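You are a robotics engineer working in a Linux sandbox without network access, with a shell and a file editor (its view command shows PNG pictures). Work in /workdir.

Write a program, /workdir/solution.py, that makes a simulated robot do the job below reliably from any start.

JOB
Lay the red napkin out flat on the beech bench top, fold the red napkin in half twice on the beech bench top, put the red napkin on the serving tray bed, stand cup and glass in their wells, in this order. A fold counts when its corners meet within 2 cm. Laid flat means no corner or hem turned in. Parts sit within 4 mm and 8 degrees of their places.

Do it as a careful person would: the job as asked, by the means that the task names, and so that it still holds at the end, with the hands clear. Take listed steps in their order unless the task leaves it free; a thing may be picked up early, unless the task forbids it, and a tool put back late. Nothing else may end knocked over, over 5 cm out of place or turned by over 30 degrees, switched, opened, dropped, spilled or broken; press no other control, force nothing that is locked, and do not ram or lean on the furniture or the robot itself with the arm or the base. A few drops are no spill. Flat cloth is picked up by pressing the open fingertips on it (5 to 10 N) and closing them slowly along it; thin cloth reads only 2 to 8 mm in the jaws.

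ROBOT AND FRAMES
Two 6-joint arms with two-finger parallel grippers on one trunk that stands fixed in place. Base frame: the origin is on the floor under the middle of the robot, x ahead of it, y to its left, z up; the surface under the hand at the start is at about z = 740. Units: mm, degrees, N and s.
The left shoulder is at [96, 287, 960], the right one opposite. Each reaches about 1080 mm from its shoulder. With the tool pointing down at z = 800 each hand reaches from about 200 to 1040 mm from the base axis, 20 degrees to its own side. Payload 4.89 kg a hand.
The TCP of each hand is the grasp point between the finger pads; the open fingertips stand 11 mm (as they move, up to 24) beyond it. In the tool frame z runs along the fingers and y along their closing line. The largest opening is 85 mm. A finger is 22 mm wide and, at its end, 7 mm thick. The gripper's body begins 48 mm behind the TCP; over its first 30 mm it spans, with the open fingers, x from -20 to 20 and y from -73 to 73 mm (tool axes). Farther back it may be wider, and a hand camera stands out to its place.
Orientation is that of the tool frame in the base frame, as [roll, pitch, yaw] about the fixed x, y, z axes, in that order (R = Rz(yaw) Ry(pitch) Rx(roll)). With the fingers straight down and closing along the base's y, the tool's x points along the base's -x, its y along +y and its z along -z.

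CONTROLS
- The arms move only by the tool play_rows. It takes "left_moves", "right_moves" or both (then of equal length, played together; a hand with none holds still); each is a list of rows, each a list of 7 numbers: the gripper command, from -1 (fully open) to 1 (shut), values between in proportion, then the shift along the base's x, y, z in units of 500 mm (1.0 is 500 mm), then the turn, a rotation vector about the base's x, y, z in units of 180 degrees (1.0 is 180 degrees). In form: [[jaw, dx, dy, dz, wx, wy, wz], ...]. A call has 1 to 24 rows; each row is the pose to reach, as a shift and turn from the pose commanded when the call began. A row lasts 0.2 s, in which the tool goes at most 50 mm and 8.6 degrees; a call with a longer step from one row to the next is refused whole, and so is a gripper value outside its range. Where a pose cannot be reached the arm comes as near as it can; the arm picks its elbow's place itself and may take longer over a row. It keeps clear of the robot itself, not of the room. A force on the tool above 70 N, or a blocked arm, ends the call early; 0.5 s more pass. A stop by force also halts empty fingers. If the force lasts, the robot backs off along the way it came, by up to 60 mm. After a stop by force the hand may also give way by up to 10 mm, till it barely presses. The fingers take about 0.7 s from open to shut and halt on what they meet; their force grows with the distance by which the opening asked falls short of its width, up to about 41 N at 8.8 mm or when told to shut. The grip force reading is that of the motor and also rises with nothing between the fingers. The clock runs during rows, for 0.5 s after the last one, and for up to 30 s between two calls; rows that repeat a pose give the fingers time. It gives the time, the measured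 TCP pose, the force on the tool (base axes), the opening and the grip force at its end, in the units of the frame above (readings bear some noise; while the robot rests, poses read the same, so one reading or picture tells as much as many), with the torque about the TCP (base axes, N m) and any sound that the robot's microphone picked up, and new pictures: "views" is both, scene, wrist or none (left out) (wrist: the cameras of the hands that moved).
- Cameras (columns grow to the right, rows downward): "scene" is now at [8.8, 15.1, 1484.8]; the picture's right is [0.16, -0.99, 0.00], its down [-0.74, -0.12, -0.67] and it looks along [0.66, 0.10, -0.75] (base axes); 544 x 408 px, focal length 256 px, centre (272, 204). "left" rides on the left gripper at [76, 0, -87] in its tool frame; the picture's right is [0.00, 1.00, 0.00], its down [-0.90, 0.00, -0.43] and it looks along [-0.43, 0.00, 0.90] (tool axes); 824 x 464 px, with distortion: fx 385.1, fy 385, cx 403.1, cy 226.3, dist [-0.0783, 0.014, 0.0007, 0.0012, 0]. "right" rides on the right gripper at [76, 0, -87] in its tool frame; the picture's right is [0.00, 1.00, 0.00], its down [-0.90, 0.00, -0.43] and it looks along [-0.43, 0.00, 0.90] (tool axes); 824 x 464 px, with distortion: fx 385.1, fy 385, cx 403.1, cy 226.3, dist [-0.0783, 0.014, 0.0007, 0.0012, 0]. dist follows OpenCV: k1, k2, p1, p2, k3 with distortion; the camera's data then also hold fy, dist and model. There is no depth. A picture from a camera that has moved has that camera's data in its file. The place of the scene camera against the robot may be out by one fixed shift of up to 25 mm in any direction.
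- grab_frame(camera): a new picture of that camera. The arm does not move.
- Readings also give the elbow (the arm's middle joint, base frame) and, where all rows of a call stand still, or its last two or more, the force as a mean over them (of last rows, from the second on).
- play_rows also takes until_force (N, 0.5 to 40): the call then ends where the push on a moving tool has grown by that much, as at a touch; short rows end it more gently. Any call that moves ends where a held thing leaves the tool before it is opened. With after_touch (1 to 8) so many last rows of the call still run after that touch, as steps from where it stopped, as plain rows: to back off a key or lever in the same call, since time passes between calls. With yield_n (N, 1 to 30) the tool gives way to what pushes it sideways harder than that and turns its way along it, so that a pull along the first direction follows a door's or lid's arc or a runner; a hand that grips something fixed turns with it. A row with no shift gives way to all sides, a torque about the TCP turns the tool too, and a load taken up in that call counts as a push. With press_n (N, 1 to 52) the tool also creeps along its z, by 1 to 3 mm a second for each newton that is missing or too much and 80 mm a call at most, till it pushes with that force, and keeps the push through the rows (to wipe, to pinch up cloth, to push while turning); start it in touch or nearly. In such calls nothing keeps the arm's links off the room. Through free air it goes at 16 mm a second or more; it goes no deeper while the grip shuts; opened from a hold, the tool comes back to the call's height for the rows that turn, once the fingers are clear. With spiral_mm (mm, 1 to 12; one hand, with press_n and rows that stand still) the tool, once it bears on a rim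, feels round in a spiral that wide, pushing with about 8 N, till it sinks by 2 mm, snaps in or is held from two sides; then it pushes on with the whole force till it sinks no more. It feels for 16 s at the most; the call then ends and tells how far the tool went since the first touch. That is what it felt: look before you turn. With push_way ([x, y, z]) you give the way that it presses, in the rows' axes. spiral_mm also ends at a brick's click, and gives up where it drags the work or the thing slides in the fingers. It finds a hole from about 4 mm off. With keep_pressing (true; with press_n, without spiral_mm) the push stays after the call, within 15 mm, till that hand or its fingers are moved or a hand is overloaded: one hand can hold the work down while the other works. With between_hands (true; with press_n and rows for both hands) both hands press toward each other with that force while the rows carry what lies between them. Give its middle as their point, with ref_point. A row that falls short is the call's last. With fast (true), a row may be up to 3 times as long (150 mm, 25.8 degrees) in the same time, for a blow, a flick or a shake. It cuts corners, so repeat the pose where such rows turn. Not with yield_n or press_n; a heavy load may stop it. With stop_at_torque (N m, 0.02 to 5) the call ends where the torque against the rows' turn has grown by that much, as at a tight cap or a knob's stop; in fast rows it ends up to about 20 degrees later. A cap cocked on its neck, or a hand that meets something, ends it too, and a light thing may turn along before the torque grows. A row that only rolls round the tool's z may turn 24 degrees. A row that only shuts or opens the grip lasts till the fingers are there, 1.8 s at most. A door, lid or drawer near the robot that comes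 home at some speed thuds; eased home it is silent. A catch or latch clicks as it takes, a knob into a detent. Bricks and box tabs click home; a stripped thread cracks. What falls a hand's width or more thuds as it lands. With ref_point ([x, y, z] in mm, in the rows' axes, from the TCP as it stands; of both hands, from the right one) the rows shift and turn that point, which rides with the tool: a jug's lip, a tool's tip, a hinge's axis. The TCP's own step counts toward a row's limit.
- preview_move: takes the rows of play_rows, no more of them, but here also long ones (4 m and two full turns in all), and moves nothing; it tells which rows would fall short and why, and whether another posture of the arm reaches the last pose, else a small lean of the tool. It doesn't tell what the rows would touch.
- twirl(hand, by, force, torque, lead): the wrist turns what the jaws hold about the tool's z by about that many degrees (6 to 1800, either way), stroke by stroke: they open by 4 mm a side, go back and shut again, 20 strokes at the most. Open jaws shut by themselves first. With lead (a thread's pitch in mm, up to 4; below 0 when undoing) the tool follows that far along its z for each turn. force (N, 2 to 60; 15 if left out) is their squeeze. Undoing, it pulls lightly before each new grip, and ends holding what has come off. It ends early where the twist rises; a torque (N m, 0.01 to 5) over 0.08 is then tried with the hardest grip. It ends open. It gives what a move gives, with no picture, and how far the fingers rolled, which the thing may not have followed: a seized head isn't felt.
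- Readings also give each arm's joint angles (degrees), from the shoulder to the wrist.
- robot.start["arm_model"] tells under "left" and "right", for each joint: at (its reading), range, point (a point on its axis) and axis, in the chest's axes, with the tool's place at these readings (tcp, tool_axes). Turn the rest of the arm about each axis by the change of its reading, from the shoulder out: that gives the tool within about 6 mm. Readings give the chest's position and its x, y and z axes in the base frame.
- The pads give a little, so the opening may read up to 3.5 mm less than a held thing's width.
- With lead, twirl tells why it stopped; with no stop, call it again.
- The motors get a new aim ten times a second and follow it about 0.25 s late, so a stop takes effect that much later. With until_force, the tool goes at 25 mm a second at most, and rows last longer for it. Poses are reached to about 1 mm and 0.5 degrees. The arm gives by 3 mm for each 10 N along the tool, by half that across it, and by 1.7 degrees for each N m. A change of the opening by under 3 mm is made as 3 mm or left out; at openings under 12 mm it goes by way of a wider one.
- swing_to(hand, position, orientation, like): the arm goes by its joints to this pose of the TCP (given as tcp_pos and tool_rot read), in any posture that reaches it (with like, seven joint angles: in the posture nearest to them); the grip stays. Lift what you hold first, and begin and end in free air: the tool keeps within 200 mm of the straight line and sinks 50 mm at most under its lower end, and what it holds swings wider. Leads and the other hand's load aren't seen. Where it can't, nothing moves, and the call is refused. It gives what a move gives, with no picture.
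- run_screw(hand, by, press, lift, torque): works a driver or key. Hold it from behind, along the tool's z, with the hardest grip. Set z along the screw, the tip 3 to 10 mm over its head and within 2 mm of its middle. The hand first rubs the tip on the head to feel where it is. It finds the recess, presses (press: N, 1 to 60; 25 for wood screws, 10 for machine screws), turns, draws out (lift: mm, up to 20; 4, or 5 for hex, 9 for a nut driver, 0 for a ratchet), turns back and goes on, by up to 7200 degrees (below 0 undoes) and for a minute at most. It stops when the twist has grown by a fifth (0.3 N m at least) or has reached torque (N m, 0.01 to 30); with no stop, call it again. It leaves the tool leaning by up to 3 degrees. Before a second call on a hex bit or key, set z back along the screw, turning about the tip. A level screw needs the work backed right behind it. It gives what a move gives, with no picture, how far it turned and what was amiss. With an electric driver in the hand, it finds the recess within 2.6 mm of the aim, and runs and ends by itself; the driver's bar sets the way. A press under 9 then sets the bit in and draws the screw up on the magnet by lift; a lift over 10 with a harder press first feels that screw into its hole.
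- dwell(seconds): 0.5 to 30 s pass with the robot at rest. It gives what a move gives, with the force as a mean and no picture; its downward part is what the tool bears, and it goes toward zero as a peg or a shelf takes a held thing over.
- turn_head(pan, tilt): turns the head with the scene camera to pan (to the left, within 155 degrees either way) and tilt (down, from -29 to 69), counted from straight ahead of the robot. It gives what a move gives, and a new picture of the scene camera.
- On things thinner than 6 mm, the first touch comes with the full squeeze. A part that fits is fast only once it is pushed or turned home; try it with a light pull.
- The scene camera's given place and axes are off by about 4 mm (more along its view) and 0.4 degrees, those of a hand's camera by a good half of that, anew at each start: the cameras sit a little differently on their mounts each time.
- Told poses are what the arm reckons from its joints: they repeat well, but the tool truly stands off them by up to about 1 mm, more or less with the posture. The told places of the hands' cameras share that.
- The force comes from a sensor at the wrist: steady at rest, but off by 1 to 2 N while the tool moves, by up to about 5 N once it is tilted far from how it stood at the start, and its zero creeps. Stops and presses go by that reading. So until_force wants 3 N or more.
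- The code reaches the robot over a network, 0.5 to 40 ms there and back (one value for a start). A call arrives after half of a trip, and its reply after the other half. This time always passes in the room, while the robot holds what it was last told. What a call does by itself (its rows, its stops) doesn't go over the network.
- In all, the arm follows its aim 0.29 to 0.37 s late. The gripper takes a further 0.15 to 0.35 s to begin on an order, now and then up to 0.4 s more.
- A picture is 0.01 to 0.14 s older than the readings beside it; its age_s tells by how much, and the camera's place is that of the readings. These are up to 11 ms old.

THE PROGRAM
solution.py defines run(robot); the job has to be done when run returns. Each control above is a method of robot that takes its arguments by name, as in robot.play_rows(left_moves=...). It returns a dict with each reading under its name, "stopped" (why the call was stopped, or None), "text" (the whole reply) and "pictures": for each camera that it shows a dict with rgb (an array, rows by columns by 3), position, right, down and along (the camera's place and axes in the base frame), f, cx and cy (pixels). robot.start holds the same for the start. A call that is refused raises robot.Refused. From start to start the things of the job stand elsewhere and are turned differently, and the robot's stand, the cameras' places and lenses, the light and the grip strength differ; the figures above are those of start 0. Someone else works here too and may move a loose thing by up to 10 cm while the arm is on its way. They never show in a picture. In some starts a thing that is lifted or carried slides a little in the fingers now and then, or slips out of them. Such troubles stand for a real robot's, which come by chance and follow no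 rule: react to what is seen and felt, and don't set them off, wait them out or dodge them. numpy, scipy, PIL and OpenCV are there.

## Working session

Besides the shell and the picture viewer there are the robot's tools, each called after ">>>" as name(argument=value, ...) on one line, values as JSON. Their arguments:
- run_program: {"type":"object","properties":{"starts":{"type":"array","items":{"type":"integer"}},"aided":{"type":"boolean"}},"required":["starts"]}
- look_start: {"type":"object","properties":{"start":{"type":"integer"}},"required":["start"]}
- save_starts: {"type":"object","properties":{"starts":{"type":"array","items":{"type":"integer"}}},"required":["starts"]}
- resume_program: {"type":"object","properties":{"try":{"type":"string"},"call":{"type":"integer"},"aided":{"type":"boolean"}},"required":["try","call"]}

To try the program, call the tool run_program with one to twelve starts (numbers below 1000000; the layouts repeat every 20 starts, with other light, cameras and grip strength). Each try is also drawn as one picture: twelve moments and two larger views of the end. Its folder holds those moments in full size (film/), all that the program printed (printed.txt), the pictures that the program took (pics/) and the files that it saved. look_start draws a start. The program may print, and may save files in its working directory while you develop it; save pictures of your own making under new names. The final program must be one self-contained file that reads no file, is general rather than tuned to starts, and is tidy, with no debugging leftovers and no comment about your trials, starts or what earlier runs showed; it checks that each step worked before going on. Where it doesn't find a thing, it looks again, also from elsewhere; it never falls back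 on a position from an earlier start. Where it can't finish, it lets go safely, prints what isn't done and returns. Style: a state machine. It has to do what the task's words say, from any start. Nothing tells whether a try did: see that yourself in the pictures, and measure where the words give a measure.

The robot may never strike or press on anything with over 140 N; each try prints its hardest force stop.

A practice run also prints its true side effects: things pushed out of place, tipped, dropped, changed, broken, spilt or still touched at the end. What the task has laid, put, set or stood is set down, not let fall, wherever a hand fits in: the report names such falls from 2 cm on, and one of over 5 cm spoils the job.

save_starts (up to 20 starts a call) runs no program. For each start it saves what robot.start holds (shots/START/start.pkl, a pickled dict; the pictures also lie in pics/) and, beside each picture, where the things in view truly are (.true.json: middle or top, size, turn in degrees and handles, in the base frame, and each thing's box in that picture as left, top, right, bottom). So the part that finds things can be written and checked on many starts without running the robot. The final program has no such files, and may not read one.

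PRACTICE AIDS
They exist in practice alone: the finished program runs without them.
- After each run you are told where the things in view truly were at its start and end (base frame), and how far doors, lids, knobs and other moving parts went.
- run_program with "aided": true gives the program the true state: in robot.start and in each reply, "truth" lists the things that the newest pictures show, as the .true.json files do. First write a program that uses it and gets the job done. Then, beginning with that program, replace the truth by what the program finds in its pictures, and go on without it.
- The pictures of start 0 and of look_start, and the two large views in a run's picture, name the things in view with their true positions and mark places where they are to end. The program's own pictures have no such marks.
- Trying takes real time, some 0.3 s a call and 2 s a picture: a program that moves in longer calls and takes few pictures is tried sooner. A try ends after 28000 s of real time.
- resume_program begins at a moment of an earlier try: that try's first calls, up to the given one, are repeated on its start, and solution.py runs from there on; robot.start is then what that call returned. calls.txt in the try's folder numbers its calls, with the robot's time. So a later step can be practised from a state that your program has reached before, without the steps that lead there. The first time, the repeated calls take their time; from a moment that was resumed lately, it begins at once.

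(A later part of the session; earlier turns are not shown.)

```bash
cd /workdir; cat src/e_job.py
```

```text
# ------------------------------------------------------------------ the state machine

class Job(Worker):
    """Each state is a method that does one step and returns the next state."""
    MOST_SETBACKS, MOST_STEPS, MOST_SECONDS = 14, 120, 720

    def __init__(self, robot):
        super().__init__(robot)
        self.calibrated = set()
        self.surveys = self.picks = self.relays = self.mends = self.folds = self.refolds = self.nudges = 0
        self.best_share, self.pulls = 0.0, []
        self.swept = self.napkin_served = False
        self.cloth = self.quad = self.strip = self.strip_goal = self.bias = None
        self.closed_corner = heading(0)

    def run(self, state):
        setbacks = 0
        for _ in range(self.MOST_STEPS):
            log('==', state.__name__, self.hands.reading['time_s'])  #dev
            if state.__name__ == V.get('stop') or self.hands.reading['time_s'] > V.get('limit', 2000) or setbacks > V.get('setbacks', 99): break  #dev
            print(f"{self.hands.reading['time_s']:.0f} s: {state.__name__}")
            try:
                state = state()
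            except (Setback, *SHAPELESS) as setback:
                print(f"{state.__name__}: {setback}")
                log('SETBACK', setback)  #dev
                setbacks += 1
                if isinstance(setback, Missed) and self.misses < 3:
                    state = state if any(self.hands.holding.values()) else self.look_at_napkin
                else:
                    state = self.recover
            if state is None or setbacks > self.MOST_SETBACKS or self.hands.reading["time_s"] > self.MOST_SECONDS:
                break
        self.finish()

    def finish(self):
        """Clears the hands and tells what is left to do."""
        try:
            self.let_go()
            self.hands.travel(Hands.REST)
        except Setback as setback:
            print(f"finish: {setback}")
        undone = [what for what, done in (
            ("fold the napkin twice", self.folds == 2), ("put the napkin on the tray", self.napkin_served),
            ("stand the cup in its well", self.cup.served), ("stand the glass in its well", self.glass.served))
            if not done]
        print("Not done: " + "; ".join(undone) if undone else "Done.")

    def recover(self):
        """Lets go of everything, so that the bench can be surveyed afresh."""
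        if "napkin" in self.hands.holding.values() and self.folds < 2:
            self.folds = 0
        self.misses = 0
        self.let_go()
        return self.survey

    def survey(self):
        """Looks over the whole bench with both hands, each time from other places, and finds everything on it."""
        hands, pictures = self.hands, []
        ahead, *sides = ((0, 450, -170), (30, 350, -230), (-20, 410, -100))[self.surveys % 3]
        self.surveys += 1
        for x, back in ((510 + ahead, 25), (630 + ahead, 0)):
            hands.travel({h: looking_down((x, y), 480, 0, back) for h, y in zip(HANDS, sides)})
            pictures += [hands.picture(h) for h in HANDS]
        bench = self.layout.bench if self.layout else Bench(pictures)
        Arm.walls = bench.high
        self.layout = Layout(bench, Tray.find(pictures, bench), (self.cup, self.glass))
        self.cloth = Cloth(pictures, bench, bench.grid(3.0))
        self.napkin_xy = self.cloth.centre
        grid = bench.grid(1.5)
        points = grid.points()
        allowed = ((bench.depth(points) > 15) * (self.cloth.grid.sample(np.float32(self.cloth.mask), points) < 0.5)
                   * np.where(self.layout.tray.distance(points) < 0, 0.7, 1.0))
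        for vessel in (self.cup, self.glass):
            if vessel.xy is None:
                vessel.xy = vessel.search(pictures, grid, allowed)
                if vessel.xy is None:
                    raise Setback(f"the {vessel.name} was not found")
                vessel.parked = False
                vessel.floor = 0.0 if self.layout.tray.distance(vessel.xy) > 0 else 10.0
            allowed *= np.linalg.norm(points - vessel.xy, axis=-1) > 45
        log('layout', bench.low, bench.high, self.layout.tray.centre, self.layout.tray.yaw, self.cup.xy, self.glass.xy, self.napkin_xy, self.layout.workplace())  #dev
        return self.prepare

    def prepare(self):
        """Calibrates each hand's camera once, and then goes on with whatever is still to do."""
        glass = self.glass
        recall(self)  #dev
        if "left" not in self.calibrated:
            try:
                self.locate_tray()
            except Setback:
                self.layout.tray = Tray(self.layout.tray.centre, self.layout.tray.yaw + 180)
                self.locate_tray()
            self.calibrate("left", self.layout.tray.at(glass.well), Tray.HEIGHT, glass.trace_well)
            self.calibrated.add("left")
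        if "right" not in self.calibrated:
            near, glass.xy = glass.xy, None
            glass.xy = self.calibrate("right", near, glass.height, glass.trace)
            self.calibrated.add("right")
            remember(self)  #dev
        if self.napkin_served:
            return self.serve_vessel
        return self.clear_workplace

    def clear_workplace(self):
        """Stands the cup and the glass aside, where the left hand can fetch them later."""
        layout = self.layout
        self.page = PageTurn(plan_folds(Layout(layout.bench, layout.tray, ()))[1], layout.bench.low[0])
        in_the_way = [v for v in layout.vessels if not v.parked and (
            v.floor > 0 or norm(v.xy - layout.workplace()) < 480 or self.page.room(v.xy, v.height) < 55)]
        for vessel in sorted(in_the_way, key=lambda v: norm(v.xy - Arm.base_of("left")[:2])):
            self.locate(vessel)
            for hand in HANDS:
                way = self.parking_way(hand, vessel, self.cloth)
                if way is not None:
                    self.move_vessel(hand, vessel, way, 0.0)
                    vessel.parked = hand == "left"
                    return self.clear_workplace
        if in_the_way:
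            raise Setback("no way to stand the cup and the glass aside")
        return self.look_at_napkin

    def look_at_napkin(self):
        """Chooses the check that fits how far the napkin has come."""
        if self.folds == 2 and self.layout.tray.distance(self.napkin_xy) < -40:
            return self.check_served
        return (self.inspect, self.check_first_fold, self.check_second_fold)[self.folds]

    # --- laying the napkin flat

    def inspect(self):
        """Decides from the napkin's outline whether it lies flat, and else how to get it so."""
        self.folds = 0
        self.cloth = self.see_napkin()
        quad = self.quad = Quad(self.cloth)
        share, shrinkage = quad.area / NAPKIN ** 2, NAPKIN - quad.sides.min()
        log('quad share', round(share, 3), 'sides', quad.sides, 'diag', quad.diagonals, 'blunt', quad.bluntness, 'dents', quad.dents, 'corners', quad.corners.round().tolist())  #dev
        truth(self.hands, 'inspected')  #dev
        swept, self.swept = self.swept, False
        if share > 0.955 and shrinkage < 28 and quad.dents.max() < 26 and self.layout.room(quad.corners).min() > -3:
            if V.get('nosweep') and not swept: swept = True; self.best_share, self.pulls = 0.99, []  #dev
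            if not swept:
                return self.smooth_corners
            if self.bias is None:
                self.bias = left_of(quad.short_diagonal())
            self.best_share, slack = max(self.best_share, share), min(self.mends, 3)
            if self.is_askew(quad):
                return self.square_up
            if (self.best_share > 0.984 - 0.007 * slack and shrinkage < 19 + 3 * slack
                    and quad.bluntness.max() < 16 + slack):
                return self.first_fold
            self.mends += 1
        if share > 0.67 and self.relays < 6:
            return self.relay
        return self.open_heap

    def is_askew(self, quad):
        """Whether the diagonals differ too much; one that has been pulled may stay a little longer."""
        allowed = 9 if not self.pulls else 6 if abs(quad.short_diagonal() @ self.pulls[-1]) > 0.7 else 20
        return np.ptp(quad.diagonals) > allowed and len(self.pulls) < 3

    def open_heap(self):
        """Lifts the heap by the ends of one of its sides, first that with a loose flap, and lays it down."""
        cloth, tips = self.cloth, self.quad.tips
        self.relays, self.bias = 0, None
        flap = cloth.flap() if self.picks == 0 else None
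        a, b = flap or max(zip(tips, np.roll(tips, -1, 0)), key=lambda ends: (
            min(norm(ends[0] - ends[1]), 330) - 100 * unit(np.mean(ends, axis=0) - cloth.centre) @ self.laid_toward))
        if norm(b - a) < (175 if flap else 205):
            return self.draw_out
        along = unit(b - a)
        inward = left_of(along) * np.sign(left_of(along) @ (cloth.centre - a))
        inset = 36 if self.picks and cloth.area > 0.42 * NAPKIN ** 2 else 13    # well inside, one layer comes up
        points = [cloth.border(end + way * (19 + 0.4 * inset) * along, inward) + inset * inward
                  for end, way in ((a, 1), (b, -1))]
        if flap:
            points[0] = a - 18 * cloth.outward(a)
        upright = [grips for grips in pairs_of_grips(*points) if max(norm(p[4:]) for p in grips.values()) < 9]
        grips, plan = self.plan_pair(upright[:4], lambda grips: FROM_A_HEAP.plan(
            self.layout, grips, grips, [bearing(inward), bearing(-inward)], [0, 180]))
        if plan is None:
            shift, turn = self.layout.workplace() - cloth.centre, wrap(90 - bearing(along), 180)
            if norm(shift) < 40 and abs(turn) < 20:
                return self.draw_out
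            self.slide(cloth.centre + 30 * unit(shift), shift, turn, self.layout.level(cloth.centre), cloth)
            return self.inspect
        log('heap ends', a, b, plan.centre, bearing(plan.forward), bearing(-inward))  #dev
        self.pinch(grips, 42, expected=cloth)
        self.picks += 1
        self.lay(plan, taut=NAPKIN - 15 if flap else None)
        self.release(HANDS, 46)
        return self.inspect

    def draw_out(self):
        """Lifts a small heap with one hand, a folded one by its open corner, and lays it down at full length."""
        cloth = self.cloth
        self.picks += 1
        for _ in range(8):
            tip = cloth.outline[np.argmin(cloth.outline @ self.closed_corner)]
            outward = cloth.outward(tip)
            spot = tip - 30 * outward
            self.closed_corner = turned(self.closed_corner, 135)
            if not self.layout.is_even(spot):
                continue
            for h, grip in self.single_grips(spot, left_of(outward)):
                start = {**Hands.REST, h: at_height(grip, HOVER)}
                plan = FROM_A_TIP.plan(self.layout, {h: grip}, start, None, [90, -90])
                if plan and self.hands.route(start) is not None:
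                    self.hands.travel(start)
                    self.pinch({h: grip}, 40, expected=cloth)
                    self.lay(plan)
                    self.release([h], 46)
                    self.laid_toward = np.zeros(2)
                    return self.inspect
        raise Setback("no way to lift the napkin")

    def relay(self):
        """Takes the best hem, rather the one that trailed last, and lays the napkin down afresh, the same side up."""
        quad = self.quad
        flaws = quad.bluntness + np.roll(quad.bluntness, -1) + quad.dents / 2 + np.abs(quad.sides - NAPKIN) / 3
        flaws -= [20 * left_of(quad.along(k)) @ self.laid_toward for k in range(4)]

        def near_hem_in_reach(centre, forward):
            inward = heading(wrap(bearing(forward), 90))
            options = pairs_of_grips(*[centre - 175 * inward + way * 135 * left_of(inward) for way in (1, -1)])
            return bool(options) and max(norm(p[4:]) for p in options[0].values()) < 9

        for k in np.argsort(flaws):
            options = hem_grips(quad, k, np.roll(np.maximum(quad.bluntness - 4, 0), -k))
            grips, plan = self.plan_pair(options, lambda grips: FROM_A_HEM.plan(
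                self.layout, grips, grips, [bearing(quad.along(k)) - 90], [0, 180], near_hem_in_reach))
            if plan:
                log('relay side', k, flaws, plan.centre, bearing(plan.forward))  #dev
                self.pinch(grips, 40, expected=self.cloth)
                self.relays += 1
                self.lay(plan, taut=norm(grips["left"][:2] - grips["right"][:2]) + NAPKIN + 2 - quad.sides[k])
                self.release(HANDS, 40)
                if self.bias is not None:
                    self.bias = turned(self.bias, bearing(plan.forward) - bearing(quad.along(k)) + 90)
                return self.inspect
        return self.open_heap

    def smooth_corners(self):
        """Brushes out each corner, in case its tip is turned in."""
        self.swept, self.best_share, self.pulls = True, 0.0, []
        for corner in self.quad.corners:
            self.sweep(corner, unit(corner - self.quad.centre))
        return self.inspect

    def square_up(self):
        """Pulls on the shorter diagonal, since the corners of a napkin whose weave is askew cannot meet."""
        quad, k, inward = self.quad, int(np.argmin(self.quad.diagonals)), self.quad.short_diagonal()
        self.swept = True
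        self.pulls.append(inward)
        grips, _ = self.plan_pair(pairs_of_grips(quad.corner(k) + 34 * inward, quad.corner(k + 2) - 34 * inward), bool)
        if grips is not None:
            spread = unit(grips["left"][:2] - grips["right"][:2]) * min(3 + 0.6 * np.ptp(quad.diagonals), 17)
            apart = {h: shifted(p, SIDE[h] * spread) for h, p in grips.items()}
            self.push([grips, apart], 0.0, 2.5, expected=self.cloth)
        return self.inspect

    # --- folding

    def first_fold(self):
        """Lifts the napkin by the middles of two sides and lays it down double."""
        hands = self.hands
        doubling, self.strip_goal = plan_folds(self.layout)
        grips, feasible = self.plan_pair(middle_grips(self.quad, self.bias, self.strip_goal.hand), doubling.is_feasible)
        if not feasible:
            return self.relay
        log('F1 plan', doubling.hem, self.strip_goal.hand, self.strip_goal.near_open, grips)  #dev
        truth(hands, 'flat')  #dev
        self.pinch(grips, 40, expected=self.cloth)
        truth(hands, 'pinch1')  #dev
        hands.move(ways_through(doubling.lifting(grips)), step=35.0)
        self.check_cloth_held()
        self.stretch(NAPKIN + 2 - 2 * 14)
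        truth(hands, 'hang')  #dev
        self.napkin_xy, self.laid_toward = doubling.hem + (NAPKIN / 4, 0), heading(0)
        drawing = doubling.drawing(hands.poses())
        hands.move(ways_through(drawing[:1]), step=30.0)
        hands.move(ways_through(drawing[1:]), step=20.0)
        self.check_cloth_held()
        self.release(HANDS, 30)
        truth(hands, 'laid')  #dev
        self.folds, self.nudges, self.strip = 1, 0, self.strip_goal
        return self.check_first_fold

    def check_first_fold(self):
        """Layers that are out of line make the strip longer or wider. A good one goes to the bench's edge."""
        edge = self.layout.bench.low[0]
        self.cloth = self.see_napkin(height=380.0, cell=1.0)
        quad = Quad(self.cloth)
        strip = self.strip = Strip.seen(self.strip_goal.hand, quad, edge, self.strip)
        self.page = PageTurn(strip, edge)
        log('fold1 lengths', strip.lengths, 'widths', strip.widths, 'skew', round(strip.skew, 1), 'share', round(quad.area / NAPKIN ** 2, 3), 'blunt', quad.bluntness, 'dents', quad.dents, 'corners', strip.corners.round().tolist(), 'overhang', round(self.page.overhang), 'slant', round(bearing(strip.along)))  #dev
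        truth(self.hands, 'FOLD1')  #dev
        slack = 6 * (self.nudges > 0)
        if (np.abs(strip.lengths - NAPKIN - 12).max() > 15 + slack or abs(strip.skew) > 18 + slack
                or np.abs(strip.widths - NAPKIN / 2 - 2).max() > 12 + slack or self.nudges > 5):
            print("check_first_fold: the corners do not meet")
            return self.inspect
        if self.page.is_feasible():
            return self.take_corner
        self.nudges += 1
        self.push(strip.sliding(self.strip_goal)[0], 76.0, 14.0, expected=self.cloth)
        self.napkin_xy = self.strip_goal.centre
        return self.check_first_fold

    def take_corner(self):
        """Slips one finger under the corner that hangs over the edge, and closes the other on it."""
        hands, page = self.hands, self.page
        hand, approach = page.hand, page.approach()
        hands.travel({hand: approach[0], page.helper: at_height(page.pinch, 100)}, gap=page.GAP)
        self.confirm(page.helper, self.cloth)
        self.nudges += 1
        hands.move({hand: approach[1:2]}, short=True)
        if hands.move({hand: approach[2:]}, step=6.0, short=True, until_force=8):
            self.layout.bench.low[0] -= 4
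            retreat = [shifted(hands.pose(hand), (-6, 0)), page.jaws(55, -20, page.GAP), approach[0]]
            hands.move({hand: retreat}, short=True)
            raise Missed("the fingers met the bench's edge")
        hands.picture(hand)  #dev
        hands.play({hand: [page.jaws(0, *step) for step in page.CLOSING]}, {hand: [step[1] for step in page.CLOSING]})
        show(hands, 'pinched')  #dev
        if not (1.0 if self.nudges > 3 else 1.75) < hands.gap(hand) < 6.5:
            hands.move({hand: [page.jaws(0, 0, page.GAP)] * 2 + approach[:1:-1]}, step=15.0, gap=page.GAP, short=True)
            hands.move({hand: approach[1::-1]}, short=True)
            raise Missed("the fingers did not close on two flat layers")
        hands.holding[hand] = "napkin"
        truth(hands, 'corner')  #dev
        hands.move({hand: [page.held()[hand]]}, short=True)
        return self.second_fold

    def second_fold(self):
        """Pinches the fold with the other hand and turns the near half over onto the far one."""
        hands, page = self.hands, self.page
        self.pinch({page.helper: shifted(page.pinch, -12 * self.misses * page.strip.across)}, 44, force=6.0)
        truth(hands, 'both')  #dev
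        stances = page.turning(hands.poses())
        hands.move(ways_through(stances[:-1]), step=25.0, short=True)
        truth(hands, 'near')  #dev
        hands.picture(page.hand)  #dev
        drift = self.drift_of(page.helper, page.strip.far_open, -page.strip.along, page.strip.across)
        last = {h: shifted(p, drift) for h, p in stances[-1].items()}
        hands.move(ways_through([last]), step=12.0, short=True)
        truth(hands, 'down')  #dev
        show(hands, 'landed')  #dev
        self.check_cloth_held()
        pin = page.pin(last)
        self.slip_off({page.helper: last[page.helper]})
        hands.move({page.helper: [at_height(pin, 55)]}, gap=0.0, short=True)
        truth(hands, 'spine')  #dev
        hands.move({page.helper: [at_height(pin, 11)]}, step=15.0, short=True)
        hands.grip([page.helper], [0.0] * 6, press_n=3, keep_pressing=True)
        truth(hands, 'pinned')  #dev
        self.slip_off({page.hand: last[page.hand]})
        hands.travel({page.hand: Hands.REST[page.hand]})
        truth(hands, 'freed')  #dev
        self.closed_corner = unit(page.strip.across - page.strip.along)
        tip = within_reach(page.helper, pose(page.strip.far_open + drift + 13 * self.closed_corner, 45, pin[3]))
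        hands.move({page.helper: [at_height(pin, 45), tip]}, short=True)
        hands.move({page.helper: [at_height(tip, 11)]}, step=10.0, short=True)
        self.tamp(page.helper)
        truth(hands, 'FOLD2')  #dev
        self.napkin_xy = page.strip.centre + NAPKIN / 4 * page.strip.along
        self.folds, self.nudges = 2, 0
        return self.check_second_fold

    def slip_off(self, poses):
        """Opens these leaning hands and draws them out from between the layers."""
        self.hands.holding.update({h: None for h in poses})
        self.hands.play({h: PageTurn.leaving(p) for h, p in poses.items()},
                        {h: [row[0] for row in PageTurn.OPENING] for h in poses})

    def drift_of(self, hand, corner, first, second):
        """How far this corner has been dragged since the napkin was last seen whole; nothing if it is hidden."""
        try:
            drift = self.see_corner(hand, corner, first, second) - self.cloth.corner(corner, first, second)
            log('  far corner', corner, self.cloth.corner(corner, first, second))  #dev
        except Setback:
            return np.zeros(2)
        log('  drift', drift)  #dev
        return drift * (norm(drift) < 25)

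    def see_square(self, level):
        """Looks at the folded napkin and tells whether it is neat: layers out of line make it longer,
        and a flap that has fallen back crosses its stripes."""
        self.cloth = self.see_napkin(height=360.0, cell=1.0, level=level + 3)
        self.quad = Quad(self.cloth)
        excess = np.array(cv2.minAreaRect(np.float32(self.cloth.outline))[1]) - NAPKIN / 2
        log('fold2 excess', excess, 'order', round(self.cloth.stripe_order(), 2))  #dev
        truth(self.hands, 'SERVED' if level else 'FOLD2')  #dev
        neat = (excess.min() > -25 and excess.max() < 19 + 2 * self.refolds
                and self.cloth.stripe_order() > 0.86 - 0.03 * self.refolds)
        self.refolds += not neat
        return neat

    def check_second_fold(self):
        """A napkin that is not neat is shaken out and folded anew."""
        if self.see_square(0.0):
            return self.serve_napkin
        print("check_second_fold: the corners do not meet")
        return self.inspect

    # --- serving

    def serve_napkin(self):
        """Draws the folded napkin onto the tray's bed by its closed corner, once that points toward the tray."""
        hands, quad = self.hands, self.quad
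        self.locate_tray()
        k = int(np.argmax(quad.corners @ self.closed_corner))
        facing = unit(quad.corner(k) - quad.centre)
        spot = quad.tips[k] - 32 * facing
        grip, way = plan_tow(self.layout, spot, quad.centre, 130)
        if grip is None:
            centre, direction = tow_start(self.layout, quad.centre, bearing(facing))
            turn = wrap(direction - bearing(facing))
            log('pre-turn', centre - quad.centre, turn)  #dev
            self.slide(quad.centre, centre - quad.centre, turn, 4.0, self.cloth)
            self.closed_corner = heading(direction)
            return self.check_second_fold
        log('tow', len(way), 'turn', round(way[-1][3] - grip[3]))  #dev
        self.take_closed_corner(grip, quad.tips[(k + 2) % 4] + 24 * facing)
        try:
            hands.move({"left": way}, step=25.0)
        finally:
            self.closed_corner = turned(facing, hands.pose("left")[3] - grip[3])
        self.check_cloth_held()
        truth(hands, 'towed')  #dev
        self.release(["left"], 56)
        self.napkin_xy = self.layout.tray.at(Tray.BED)
        return self.check_served

    def take_closed_corner(self, grip, open_corner):
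        """Gathers the closed corner in the left hand, while the right one holds the open corner's layers in line."""
        hands, toward = self.hands, unit(grip[:2] - open_corner)
        pins = (grip_at("right", open_corner, bearing(toward) + turn, lean * toward)
                for lean in (0, 10, 20) for turn in (180, 90, -90, 0))
        above = {"left": at_height(grip, HOVER)}
        pin = next((p for p in pins if p is not None and clearance(grip, p) > Hands.ROOM + 10
                    and hands.route({**above, "right": at_height(p, HOVER)}) is not None), None)
        log('pin', pin)  #dev
        if not V.get('hold', 1): pin = None  #dev
        hands.travel({**above, "right": Hands.REST["right"] if pin is None else at_height(pin, HOVER)}, gap=76.0)
        self.confirm("left", self.cloth)
        if pin is not None:
            hands.grip(["right"], [0.0])
            hands.move({"right": [at_height(pin, 12 + self.layout.level(pin))]}, step=20.0, short=True)
            hands.grip(["right"], [0.0] * 6, press_n=8, keep_pressing=True)
            truth(hands, 'held')  #dev
        self.pinch({"left": grip}, 76)
        truth(hands, 'towgrip')  #dev
        hands.move({"left": [at_height(shifted(grip, -5 * toward), 32)]}, step=12.0, short=True)
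        truth(hands, 'towlift')  #dev
        if pin is not None:
            hands.travel({"right": Hands.REST["right"]}, gap=0.0)
        truth(hands, 'unpinned')  #dev

    def check_served(self):
        """The napkin has to lie, still folded, within the bed's rims."""
        if not self.see_square(Tray.FLOOR):
            print("check_served: the napkin has come undone")
            return self.inspect
        tray = self.layout.tray
        beyond = np.abs((self.cloth.outline - tray.at(Tray.BED)) @ tray.axes.T).max() - Tray.BED_HALF
        off = self.cloth.centre - tray.at(Tray.BED); log('served off', off, 'along/left', np.array([off @ self.closed_corner, off @ left_of(self.closed_corner)]), 'turn', round(wrap(cv2.minAreaRect(np.float32(self.cloth.outline))[2] - tray.yaw, 90), 1), 'beyond', round(beyond))  #dev
        if beyond > 2 + 4 * self.nudges:
            self.nudges += 1
            return self.serve_napkin
        self.napkin_served = True
        return self.serve_vessel

    def serve_vessel(self):
        """Stands the cup, and then the glass, in its well."""
        vessel = next((v for v in (self.cup, self.glass) if not v.served), None)
        if vessel is None:
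            return None
        if vessel.floor == 0:
            self.locate_tray()
        well = self.layout.tray.at(vessel.well)
        self.locate(vessel, ["left"])
        way = self.carry_way("left", vessel, well, self.cloth)
        if way is None:
            raise Setback(f"no way to carry the {vessel.name}")
        self.move_vessel("left", vessel, way, Tray.FLOOR)
        self.locate(vessel, ["left"])
        log('vessel off', vessel.xy - well)  #dev
        vessel.served = norm(vessel.xy - well) < 3
        return self.serve_vessel


def run(robot):
    V.update(variant())  #dev
    for k in ('ARC', 'DEPTH', 'OVERHANG', 'SCOOP'): setattr(PageTurn, k, V.get(k, getattr(PageTurn, k)))  #dev
    job = Job(robot)
    job.run(job.survey)
```

```bash
cd /workdir; cat src/c_plan.py
```

```text
# ------------------------------------------------------------------ planning

class Layout:
    """What stands where on the bench."""

    def __init__(self, bench, tray, vessels):
        self.bench, self.tray, self.vessels = bench, tray, vessels

    def room(self, xy, bare=True):
        """How far the points keep from the bench's edges, the vessels and, if bare, the tray."""
        rooms = [self.bench.depth(xy)]
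        rooms += [np.linalg.norm(xy - v.xy, axis=-1) - 110 for v in self.vessels]
        return np.min(rooms + [self.tray.distance(xy)] * bare, axis=0)

    def level(self, xy):
        return Tray.HEIGHT if self.tray.distance(np.asarray(xy[:2])) < 25 else 0.0

    def is_even(self, xy):
        """Whether fingers that pinch here keep off the tray's rims and wells."""
        on_bed = np.abs((xy[:2] - self.tray.at(Tray.BED)) @ self.tray.axes.T).max() < Tray.BED_HALF - 30
        return on_bed or self.tray.distance(xy[:2]) > 35

    def workplace(self):
        """The middle of the free square, big enough for the open napkin, that suits both hands best."""
        centres = self.bench.grid(10.0).points()
        square = Grid.around((0, 0), 210, 35).points().reshape(-1, 2) + 17.5
        cover = centres[:, :, None] + square * (NAPKIN / 385)
        room = np.minimum(self.bench.depth(cover), self.tray.distance(cover) - 20).min(-1)
        cost = np.linalg.norm(centres - (600, 0), axis=-1) + 20 * np.maximum(25 - room, 0)
        return centres[np.unravel_index(np.argmin(cost), cost.shape)]


class Lay:
    """A way to lay hanging cloth down: the hands sink while they draw it forward.

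    path holds (distance forward, height), from the hanging pose on;
    the trailing edge comes to lie at the distance tail. A neat lay needs bare bench throughout
    and keeps the grips as they are; a rough one needs it only under the trailing edge."""

    def __init__(self, path, tail, width, neat):
        self.path, self.tail, self.width, self.neat = path, tail, width, neat
        self.half = (path[-1][0] - tail) / 2

    def room(self, layout, centre, forward, span):
        lengthwise, crosswise = np.mgrid[-1:1:9j, -1:1:9j].reshape(2, -1, 1)
        half_width = np.where(lengthwise > 0.5, max(self.width, span), self.width) / 2
        points = centre + lengthwise * (self.half + 12) * forward + crosswise * half_width * left_of(forward)
        bare = points if self.neat else points[lengthwise[:, 0] < -0.4]
        return min(layout.room(points, bare=False).min(), layout.room(bare).min())

    def laying(self, grips, centre, forward, turn):
        """For each hand the poses from the hanging one to the last."""
        ways = {}
        for h, p in grips.items():
            origin = centre - (self.half + self.tail) * forward + turned(p[:2] - middle_of(grips), turn)
            ways[h] = [within_reach(h, pose(origin + s * forward, z, p[3] + turn)) for s, z in self.path]
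            if not self.neat:
                for q in ways[h]:
                    q[3] = np.clip(q[3], *Arm(h, q).azimuth + np.array([-150, 150]))
        return ways

    @staticmethod
    def lifting(grips, hanging, turn):
        """The poses that raise the cloth and carry it, with the hands' distance kept, to where it hangs."""
        count = 1 + int(abs(turn) / 15) * (len(grips) - 1)
        ways = {}
        for h, p in grips.items():
            ways[h] = [within_reach(h, at_height(p, 100))]
            first, last = ways[h][-1], hanging[h]
            arm_first, arm_last = p[:2] - middle_of(grips), last[:2] - middle_of(hanging)
            for t in np.arange(1, count + 1) / count:
                bow = turned((1 - t) * arm_first + t * turned(arm_last, -turn), t * turn)
                bow -= (1 - t) * arm_first + t * arm_last
                ways[h].append(within_reach(h, shifted(first + t * (last - first), bow)))
        return ways

    def plan(self, layout, grips, start, forwards, preferred, check=None):
        """The best free place and direction, or None. forwards are the directions in which the cloth
        may be laid as it is held now, and preferred those that are liked for it in the end."""
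        options, workplace = [], layout.workplace()
        span = np.ptp([p[:2] for p in grips.values()], axis=0)
        for angle in np.arange(-180, 180, 15.0):
            forward = heading(angle)
            turn = min((wrap(angle - now) for now in forwards), key=abs) if forwards else 0.0
            for offset in Grid.around((15, 15), 135, 30).points().reshape(-1, 2):
                room = self.room(layout, workplace + offset, forward, norm(span))
                if room > 5:
                    cost = (min(abs(wrap(angle - liked)) for liked in preferred) / 30 + norm(offset) / 100
                            + abs(turn) / 120 + max(25 - room, 0) / 25)
                    options.append([cost, workplace + offset, forward, turn])
        options = sorted(options, key=lambda option: option[0])[:250]
        for option in options:
            option.append(self.laying(grips, *option[1:]))
            option[0] += max(norm(p[4:]) for way in option[4].values() for p in way) / (8 if self.neat else 20)
        for _, centre, forward, turn, laying in sorted(options, key=lambda option: option[0]):
            if not all(Arm(h, way[k]).is_possible() for h, way in laying.items() for k in (0, -1)):
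                continue
            if check and not check(centre, forward):
                continue
            lifting = self.lifting(grips, {h: way[0] for h, way in laying.items()}, turn)
            if Hands.is_free(start, {h: lifting[h] + laying[h] for h in grips}, step=70.0):
                return LayPlan(lifting, laying, centre, forward)
        return None


LayPlan = collections.namedtuple("LayPlan", "lifting laying centre forward")

FROM_A_TIP = Lay(((0, 510), (30, 460), (430, 30), (480, 10)), tail=45, width=220, neat=False)
FROM_A_HEAP = Lay(((0, 400), (30, 345), (350, 30), (400, 10)), tail=45, width=330, neat=False)
FROM_A_HEM = Lay(((0, 365), (25, 328), (333, 30), (368, 6)), tail=35, width=355, neat=True)


def stance(grips, middle, height, turn, lean=(0.0, 0.0)):
    """The grips, turned together and as upright as the reach allows, at another place."""
    return {h: within_reach(h, pose(middle + turned(p[:2] - middle_of(grips), turn), height, p[3] + turn, lean))
            for h, p in grips.items()}


class Doubling:
    """The first fold. The napkin hangs double from the middles of two sides, before the bench's edge,
    and is drawn in over that edge, so that nothing tucks under."""
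    MARGIN = 70.0

    def __init__(self, edge, y):
        self.edge, self.hem = edge, np.array([edge + self.MARGIN, y])
        self.corners = {h: self.hem + (0, SIDE[h] * NAPKIN / 2) for h in HANDS}

    def ground(self):
        return Grid((self.edge + 20, self.hem[1] - 180), self.hem + (200, 190), 20).points()

    def lifting(self, grips):
        turn = wrap(90 - bearing(grips["left"][:2] - grips["right"][:2]))
        middle, goal = middle_of(grips), (self.edge - 30, self.hem[1])
        shares = np.linspace(0, 1, 2 + int(abs(turn) / 20))
        return [stance(grips, middle, 100, 0)] + [
            stance(grips, middle + share * (goal - middle), 215, share * turn) for share in shares]

    def drawing(self, hanging):
        return [stance(hanging, (self.edge + x, self.hem[1]), z, 0, (-lean, 0)) for x, z, lean in (
            (-30, 55, 0), (60, 40, 15), (self.MARGIN + 140, 25, 15), (self.MARGIN + 162, 9, 15))]

    def is_feasible(self, grips):
        lifting = self.lifting(grips)
        return Hands.is_free(grips, ways_through(lifting + self.drawing(lifting[-1])), step=70.0)


class Strip:
    """The doubled napkin, as the hand that is to take its near open corner has it:
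    along runs from the near end to the far one, and across from the hems to the fold."""

    def __init__(self, hand, corners):
        self.hand, self.corners = hand, np.array(corners)
        self.near_open, self.near_fold, self.far_open, self.far_fold = self.corners
        self.along = unit(self.far_fold - self.near_fold + self.far_open - self.near_open)
        self.across, self.centre = -SIDE[hand] * left_of(self.along), self.corners.mean(0)
        self.lengths = (self.corners[2:] - self.corners[:2]) @ self.along
        self.widths = (self.corners[1::2] - self.corners[::2]) @ self.across
        self.skew = (self.corners[1::2] - self.corners[::2]).mean(0) @ self.along

    @classmethod
    def planned(cls, hand, corner, direction):
        along = heading(direction) * (NAPKIN + 4)
        across = -SIDE[hand] * left_of(along) / 2
        return cls(hand, [corner, corner + across, corner + along, corner + along + across])

    @classmethod
    def seen(cls, hand, quad, edge, before):
        """The hems face the robot. A corner that hangs over the edge follows from the shape seen before."""
        first = int(np.argmax(quad.sides[:2] + quad.sides[2:]))
        across = max((-left_of(quad.along(k)) for k in (first, first + 2)), key=lambda outward: outward[0])
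        along = SIDE[hand] * left_of(across)
        corners = [quad.corners[np.argmax(quad.corners @ (a * along + b * across))] for a in (-1, 1) for b in (-1, 1)]
        if corners[0][0] < edge + 15:
            turn = bearing(corners[1] - corners[3]) - bearing(before.near_fold - before.far_fold)
            corners[0] = np.mean(corners[1:], axis=0) + turned(before.near_open - before.corners[1:].mean(0), turn)
        return cls(hand, corners)

    def sliding(self, goal):
        """The stances in which both hands press on the strip and take it to the goal, and the ground that it sweeps."""
        turn, stances, ground = wrap(bearing(goal.along) - bearing(self.along)), [], []
        border = np.linspace(self.corners, self.corners[[1, 3, 0, 2]], 12).reshape(-1, 2) - self.centre
        shift = goal.near_open + turned(self.centre - self.near_open, turn) - self.centre
        for share in np.linspace(0, 1, 9):
            centre = self.centre + share * shift
            leftward = turned(SIDE[self.hand] * self.along, share * turn)
            yaw = SIDE[self.hand] * wrap(SIDE[self.hand] * bearing(self.along) - 90) + share * turn
            stances.append({h: within_reach(h, pose(centre + SIDE[h] * 102 * leftward, 0, yaw - SIDE[h] * 90))
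                            for h in HANDS})
            ground += [centre + turned(point, share * turn) for point in border]
        return stances, np.array(ground)


class PageTurn:
    """The second fold. One hand takes both layers of the corner that hangs over the bench's edge between its
    jaws, the other pinches the fold at the same end, and they turn that half over like the page of a book."""
    SLANT, OVERHANG, BITE, GAP, DEPTH, SCOOP = 28.0, 49.0, 24.0, 66.0, 38.0, 6.0
    CLOSING = ((-27, 62, 0.8), (-17, 58, 0.5), (-6, 46, 0.15), (0, 30), (3, 14),
               *[(5, 0)] * 4)                                           # height, opening, share of the scoop
    OPENING = ((12, 1, 0, 0), (22, 6, 0, 0), (30, 11, 0, 0), (30, 13, 0, 0), (30, 13, 0, 0), (30, 13, 0, 0),
               (30, 13, 38, 6), (30, 13, 63, 35), (30, 13, 68, 70))     # opening, aside, back, up
    ARC = ((0.08, 35, 0.03), (0.25, 90, 0.25), (0.48, 150, 0.5), (0.7, 105, 0.75), (0.9, 42, 0.97),
           (1, 0, 1))                                                   # share of the way, height, share of the turn

    def __init__(self, strip, edge):
        self.strip, self.hand, self.helper = strip, strip.hand, other(strip.hand)
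        self.side, self.overhang = SIDE[strip.hand], edge - strip.near_open[0]
        self.pointing, self.lean = heading(-81 * self.side), np.interp(edge, (290, 330), (38, 45))
        self.reach = (self.overhang - 18 - self.SCOOP - self.BITE * strip.across[0]) / max(strip.along[0], 0.5)
        self.bite = strip.near_open + self.reach * strip.along + self.BITE * strip.across
        self.pinch = nearest_yaw(self.helper, pose(
            strip.near_fold + 18 * strip.along - 12 * strip.across, 0, bearing(strip.along)))
        self.pinch = within_reach(self.helper, self.pinch)

    def jaws(self, short, height, gap, inward=0.0):
        """The leaning hand's pose, with its lower fingertip at this height and this far short of the bite."""
        (c, s), shortening = heading(self.lean), 13 * (gap / OPEN) ** 2.4
        return pose(self.bite + (inward * self.SCOOP, 0) + (gap / 2 * c + shortening * s - short) * self.pointing,
                    height + gap / 2 * s - shortening * c,
                    bearing(self.pointing) - 90 * self.side, self.lean * self.pointing)

    def approach(self):
        return [self.jaws(*place, self.GAP, 1) for place in ((55, 90), (55, 20), (45, -self.DEPTH), (0, -self.DEPTH))]

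    def held(self):
        """Both hands with the cloth in their jaws, and some slack between them."""
        return {self.hand: shifted(self.jaws(0, 15, 0), 14 * self.strip.across), self.helper: self.pinch}

    def turning(self, first):
        strip, stances = self.strip, []
        pointing = bearing(strip.across) + 15 * self.side
        corner = strip.far_open + (self.BITE + 12) * strip.across - (self.reach - 6) * strip.along
        fold = strip.far_fold - 16 * strip.along - 12 * strip.across
        last = {self.hand: pose(corner, 14, pointing + 90 * self.side, 42 * heading(pointing)),
                self.helper: within_reach(self.helper, pose(
                    fold, 14, first[self.helper][3] - 175 * self.side, -30 * strip.across))}
        for h, p in last.items():
            p[3] += np.clip(Arm(h, p).roll, -164, 164) - Arm(h, p).roll
        for share, height, turn in self.ARC:
            stances.append({h: first[h] + np.repeat([share, turn], 3) * (last[h] - first[h]) for h in HANDS})
            for p in stances[-1].values():
                p[2] = max(p[2], BENCH_Z + height)
            stances[-1][self.helper][:2] -= 15 * min(1, 8 * turn * (1 - turn)) * strip.across
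        return stances

    @classmethod
    def leaving(cls, p):
        """The poses in which a leaning hand opens, its lower finger keeping its place, and then draws back."""
        pointing, (c, s) = unit(p[4:]), heading(norm(p[4:]))
        return [shifted(p, (aside * c - back) * pointing, aside * s + up) for _, aside, back, up in cls.OPENING]

    def pin(self, last):
        """Where the helper holds the layers down, beside the other hand's jaws."""
        inward = unit(self.strip.across - 0.45 * self.strip.along)
        return within_reach(self.helper, pose(last[self.hand][:2] + 38 * inward, 0,
                                              self.pinch[3] - 140 * self.side, -26 * self.strip.across))

    def room(self, xy, height):
        """How far these points keep from where the leaning arm comes down to this height."""
        last = self.turning(self.held())[-1][self.hand]
        balls = np.vstack([np.c_[Arm(self.hand, p).spheres()] for p in self.leaving(last)])
        balls = balls[balls[:, 2] - balls[:, 3] < BENCH_Z + height + 12]
        return (cdist(np.reshape(xy, (-1, 2)), balls[:, :2]) - balls[:, 3]).min(1)

    def is_feasible(self):
        waiting = {self.hand: self.approach()[0], self.helper: at_height(self.pinch, 100)}
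        stances = [{**waiting, self.hand: p} for p in self.approach()] + [self.held()] + self.turning(self.held())
        return (abs(self.overhang - self.OVERHANG) < 7 and abs(self.side * bearing(self.strip.along) - self.SLANT) < 11
                and all(Arm(h, p).is_possible() for h, p in waiting.items())
                and Hands.is_free(waiting, ways_through(stances), step=70.0, test=Arm.is_reachable))


def plan_folds(layout):
    """Where to make the first fold, and where to lay the strip for the second, with most room to spare."""
    edge, options = layout.bench.low[0], []

    def room(ground):
        ground = ground.reshape(-1, 2)
        return layout.room(np.c_[np.maximum(ground[:, 0], edge + 60), ground[:, 1]]).min()

    doublings = [(room(d.ground()), d) for d in (Doubling(edge, y) for y in np.arange(-300, 201, 20.0))]
    for hand, y in itertools.product(HANDS, np.arange(-200, 201, 20.0)):
        goal = Strip.planned(hand, np.array([edge - PageTurn.OVERHANG, y]), SIDE[hand] * PageTurn.SLANT)
        for spare, doubling in doublings:
            if spare > 5 and abs(doubling.hem[1] - y) < 260:
                cost = (300 * (hand != "right") + abs(y + 60 * SIDE[hand]) + abs(doubling.hem[1] - y) / 4
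                        + abs(doubling.hem[1]) / 4 + 4 * max(30 - spare, 0) + 4 * max(45 - room(goal.corners), 0))
                options.append((cost, doubling, goal))
    for _, doubling, goal in sorted(options, key=lambda option: option[0]):
        doubled = Strip.planned(goal.hand, doubling.corners[other(goal.hand)], 90 * SIDE[goal.hand])
        stances, ground = doubled.sliding(goal)
        nearby = (Strip.planned(goal.hand, goal.near_open + (0, aside), bearing(goal.along) + turn)
                  for aside, turn in ((0, 0), (-18, 5), (18, -5)))
        if (room(ground) > 15 and all(PageTurn(strip, edge).is_feasible() for strip in nearby)
                and Hands.is_free(stances[0], ways_through(stances), step=70.0)):
            return doubling, goal
    raise Setback("no room for the folds")


def grip_at(hand, xy, yaw, lean=(0.0, 0.0)):
    """A pose with both fingertips on the bench, leaning along the jaws if the reach needs it; or None."""
    for swing in (0, 8, -8, 16, -16, 24, -24):
        p = nearest_yaw(hand, pose(xy, 0, yaw, lean + swing * heading(yaw)))
        if all(Arm(hand, at_height(p, z)).is_possible() for z in (0, HOVER)) and Arm(hand, p).spare_reach() > 5:
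            return p
    return None


def pairs_of_grips(a, b):
    """The ways in which the hands can stand at these two points, their jaws closing across the line between;
    where they stand close, they lean apart."""
    options = []
    for (left, right), turns in itertools.product(((a, b), (b, a)), itertools.product((0, 180), repeat=2)):
        inward = unit(right - left)
        for lean in (0, 6, 11, 16):
            grips = {"left": grip_at("left", left, bearing(inward) + turns[0], lean * inward),
                     "right": grip_at("right", right, bearing(-inward) + turns[1], -lean * inward)}
            room = clearance(*grips.values()) if all(p is not None for p in grips.values()) else 0
            if room > Hands.ROOM + 5:
                cost = (sum(norm(p[4:]) for p in grips.values()) / 8 + sum(turns) / 400
                        + (right[1] - left[1]) / 300 + max(60 - room, 0) / 60)
                options.append((cost, grips))
                break
    return [grips for _, grips in sorted(options, key=lambda option: option[0])]


def hem_grips(quad, k, extra=(0.0, 0.0)):
    """Pairs of grips on side k of the napkin, a little way in from its corners."""
    shares = ((42 + extra[0]) / quad.sides[k], 1 - (42 + extra[1]) / quad.sides[k])
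    return pairs_of_grips(*[quad.on_side(k, share) + 12 * left_of(quad.along(k)) for share in shares])[:4]


def middle_grips(quad, bias, hand):
    """Pairs of grips at the middles of two opposite sides. The weave gives along the diagonal bias, which shifts
    the upper layer of the first fold to one end. The pairs that shift it to the end that this hand takes
    come first, since the second fold draws that layer back by as much."""
    options = []
    for k in np.argsort([-SIDE[hand] * (bias @ quad.along(k)) * (bias @ left_of(quad.along(k))) for k in (0, 1)]):
        options += pairs_of_grips(*[quad.on_side(side) + 14 * left_of(quad.along(side)) for side in (k, k + 2)])[:8]
    return options


def way_between(a, b, allowed):
    """The shortest way from a to b, straight or with one bend, all of whose points are allowed; or None."""
    bends = np.vstack([(a + b) / 2, Grid((280, -500), (1000, 900), 25).points().reshape(-1, 2)])
    shares = np.linspace(0, 1, 30)[:, None, None]
    legs = np.concatenate([a + shares * (bends - a), bends + shares * (b - bends)])
    lengths = np.linalg.norm(bends - a, axis=1) + np.linalg.norm(bends - b, axis=1)
    lengths[~allowed(legs).all(0)] = np.inf
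    return legs[:, np.argmin(lengths)] if np.isfinite(lengths.min()) else None


def tow_ways(layout, grip, centre):
    """Ways for the fingers that draw the folded napkin by one corner onto the tray's bed, best first.
    The napkin follows like a trailer, so each is a curve that ends along one of the bed's diagonals."""
    reach, facing = norm(grip - centre), unit(grip - centre)
    t = np.linspace(0, 1, 40)[:, None]
    weights = np.hstack([(1 - t) ** 3, 3 * t * (1 - t) ** 2, 3 * t * t * (1 - t), t ** 3])
    options, bed = [], layout.tray.at(Tray.BED)
    if norm(centre - bed) < 70:
        arriving = heading(bearing(facing) + wrap(layout.tray.yaw + 45 - bearing(facing), 90))
        return [(np.linspace(grip, bed + (reach + 5) * arriving, 6), np.zeros(6))]
    for angle, first, last in itertools.product((45, 135, 225, 315), (80, 160, 300), (150, 250, 400, 550)):
        arriving, behind = heading(layout.tray.yaw + angle), 0.45 * reach
        a, b = centre - behind * facing, bed - (behind + 46) * arriving
        track = np.vstack([weights @ [a, a + first * facing, b - last * arriving, b],
                           b + np.outer([20, 40], arriving)])
        steps = np.gradient(track, axis=0)
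        lengths = np.linalg.norm(steps, axis=1)
        angles = np.unwrap(np.arctan2(steps[:, 1], steps[:, 0]))
        angles[0] += np.radians(wrap(bearing(facing) - np.degrees(angles[0])))
        ahead = np.c_[np.cos(angles), np.sin(angles)]
        fingers = track + (behind + reach) * ahead
        sharpest = np.max(np.abs(np.gradient(angles)) / lengths)
        room = min(layout.room(track + behind * ahead, bare=False).min() - 70,
                   layout.room(fingers, bare=False).min())
        if room > 0 and sharpest < 1 / 25:
            options.append((lengths.sum() + 30000 * sharpest, fingers, np.degrees(angles - angles[0])))
    return [option[1:] for option in sorted(options, key=lambda option: option[0])]


def plan_tow(layout, spot, centre, most_turn):
    """The left hand's grip at this spot of the folded napkin and its way to the tray; twice None without one."""
    jaws = spot + np.outer([-42, 0, 42], left_of(unit(spot - centre)))
    if layout.tray.distance(centre) > -40 and layout.tray.distance(jaws).min() < 26:
        return None, None
    for (fingers, turns), side in itertools.product(tow_ways(layout, spot, centre), (0, 180)):
        grip = grip_at("left", spot, bearing(spot - centre) + side)
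        if grip is not None and np.abs(np.diff(turns)).sum() < most_turn:
            way = [within_reach("left", pose(xy, 32, grip[3] + turn)) for xy, turn in zip(fingers, turns)]
            way = way[:-2] + [at_height(way[-2], 26), at_height(way[-1], 16)]
            if Hands.is_free({**Hands.REST, "left": grip}, {"left": way}):
                return grip, way
    return None, None


def tow_start(layout, centre, direction):
    """A free place near the folded napkin, and a direction for its closed corner, that allow a short tow."""
    options = []
    for offset, turn in itertools.product(Grid.around((25, 25), 175, 50).points().reshape(-1, 2), (0, 30, -30)):
        place = centre + offset
        toward = bearing(layout.tray.at(Tray.BED) - place) + turn
        if layout.room(place) > 135 and layout.tray.distance(place + 105 * heading(toward)) > 75:
            options.append((norm(offset) + abs(turn) + abs(wrap(toward - direction)) / 2, place, toward))
    for _, place, toward in sorted(options, key=lambda option: option[0])[:40]:
        if plan_tow(layout, place + 100 * heading(toward), place, 100)[0] is not None:
            return place, toward
    raise Setback("no way onto the tray")
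```

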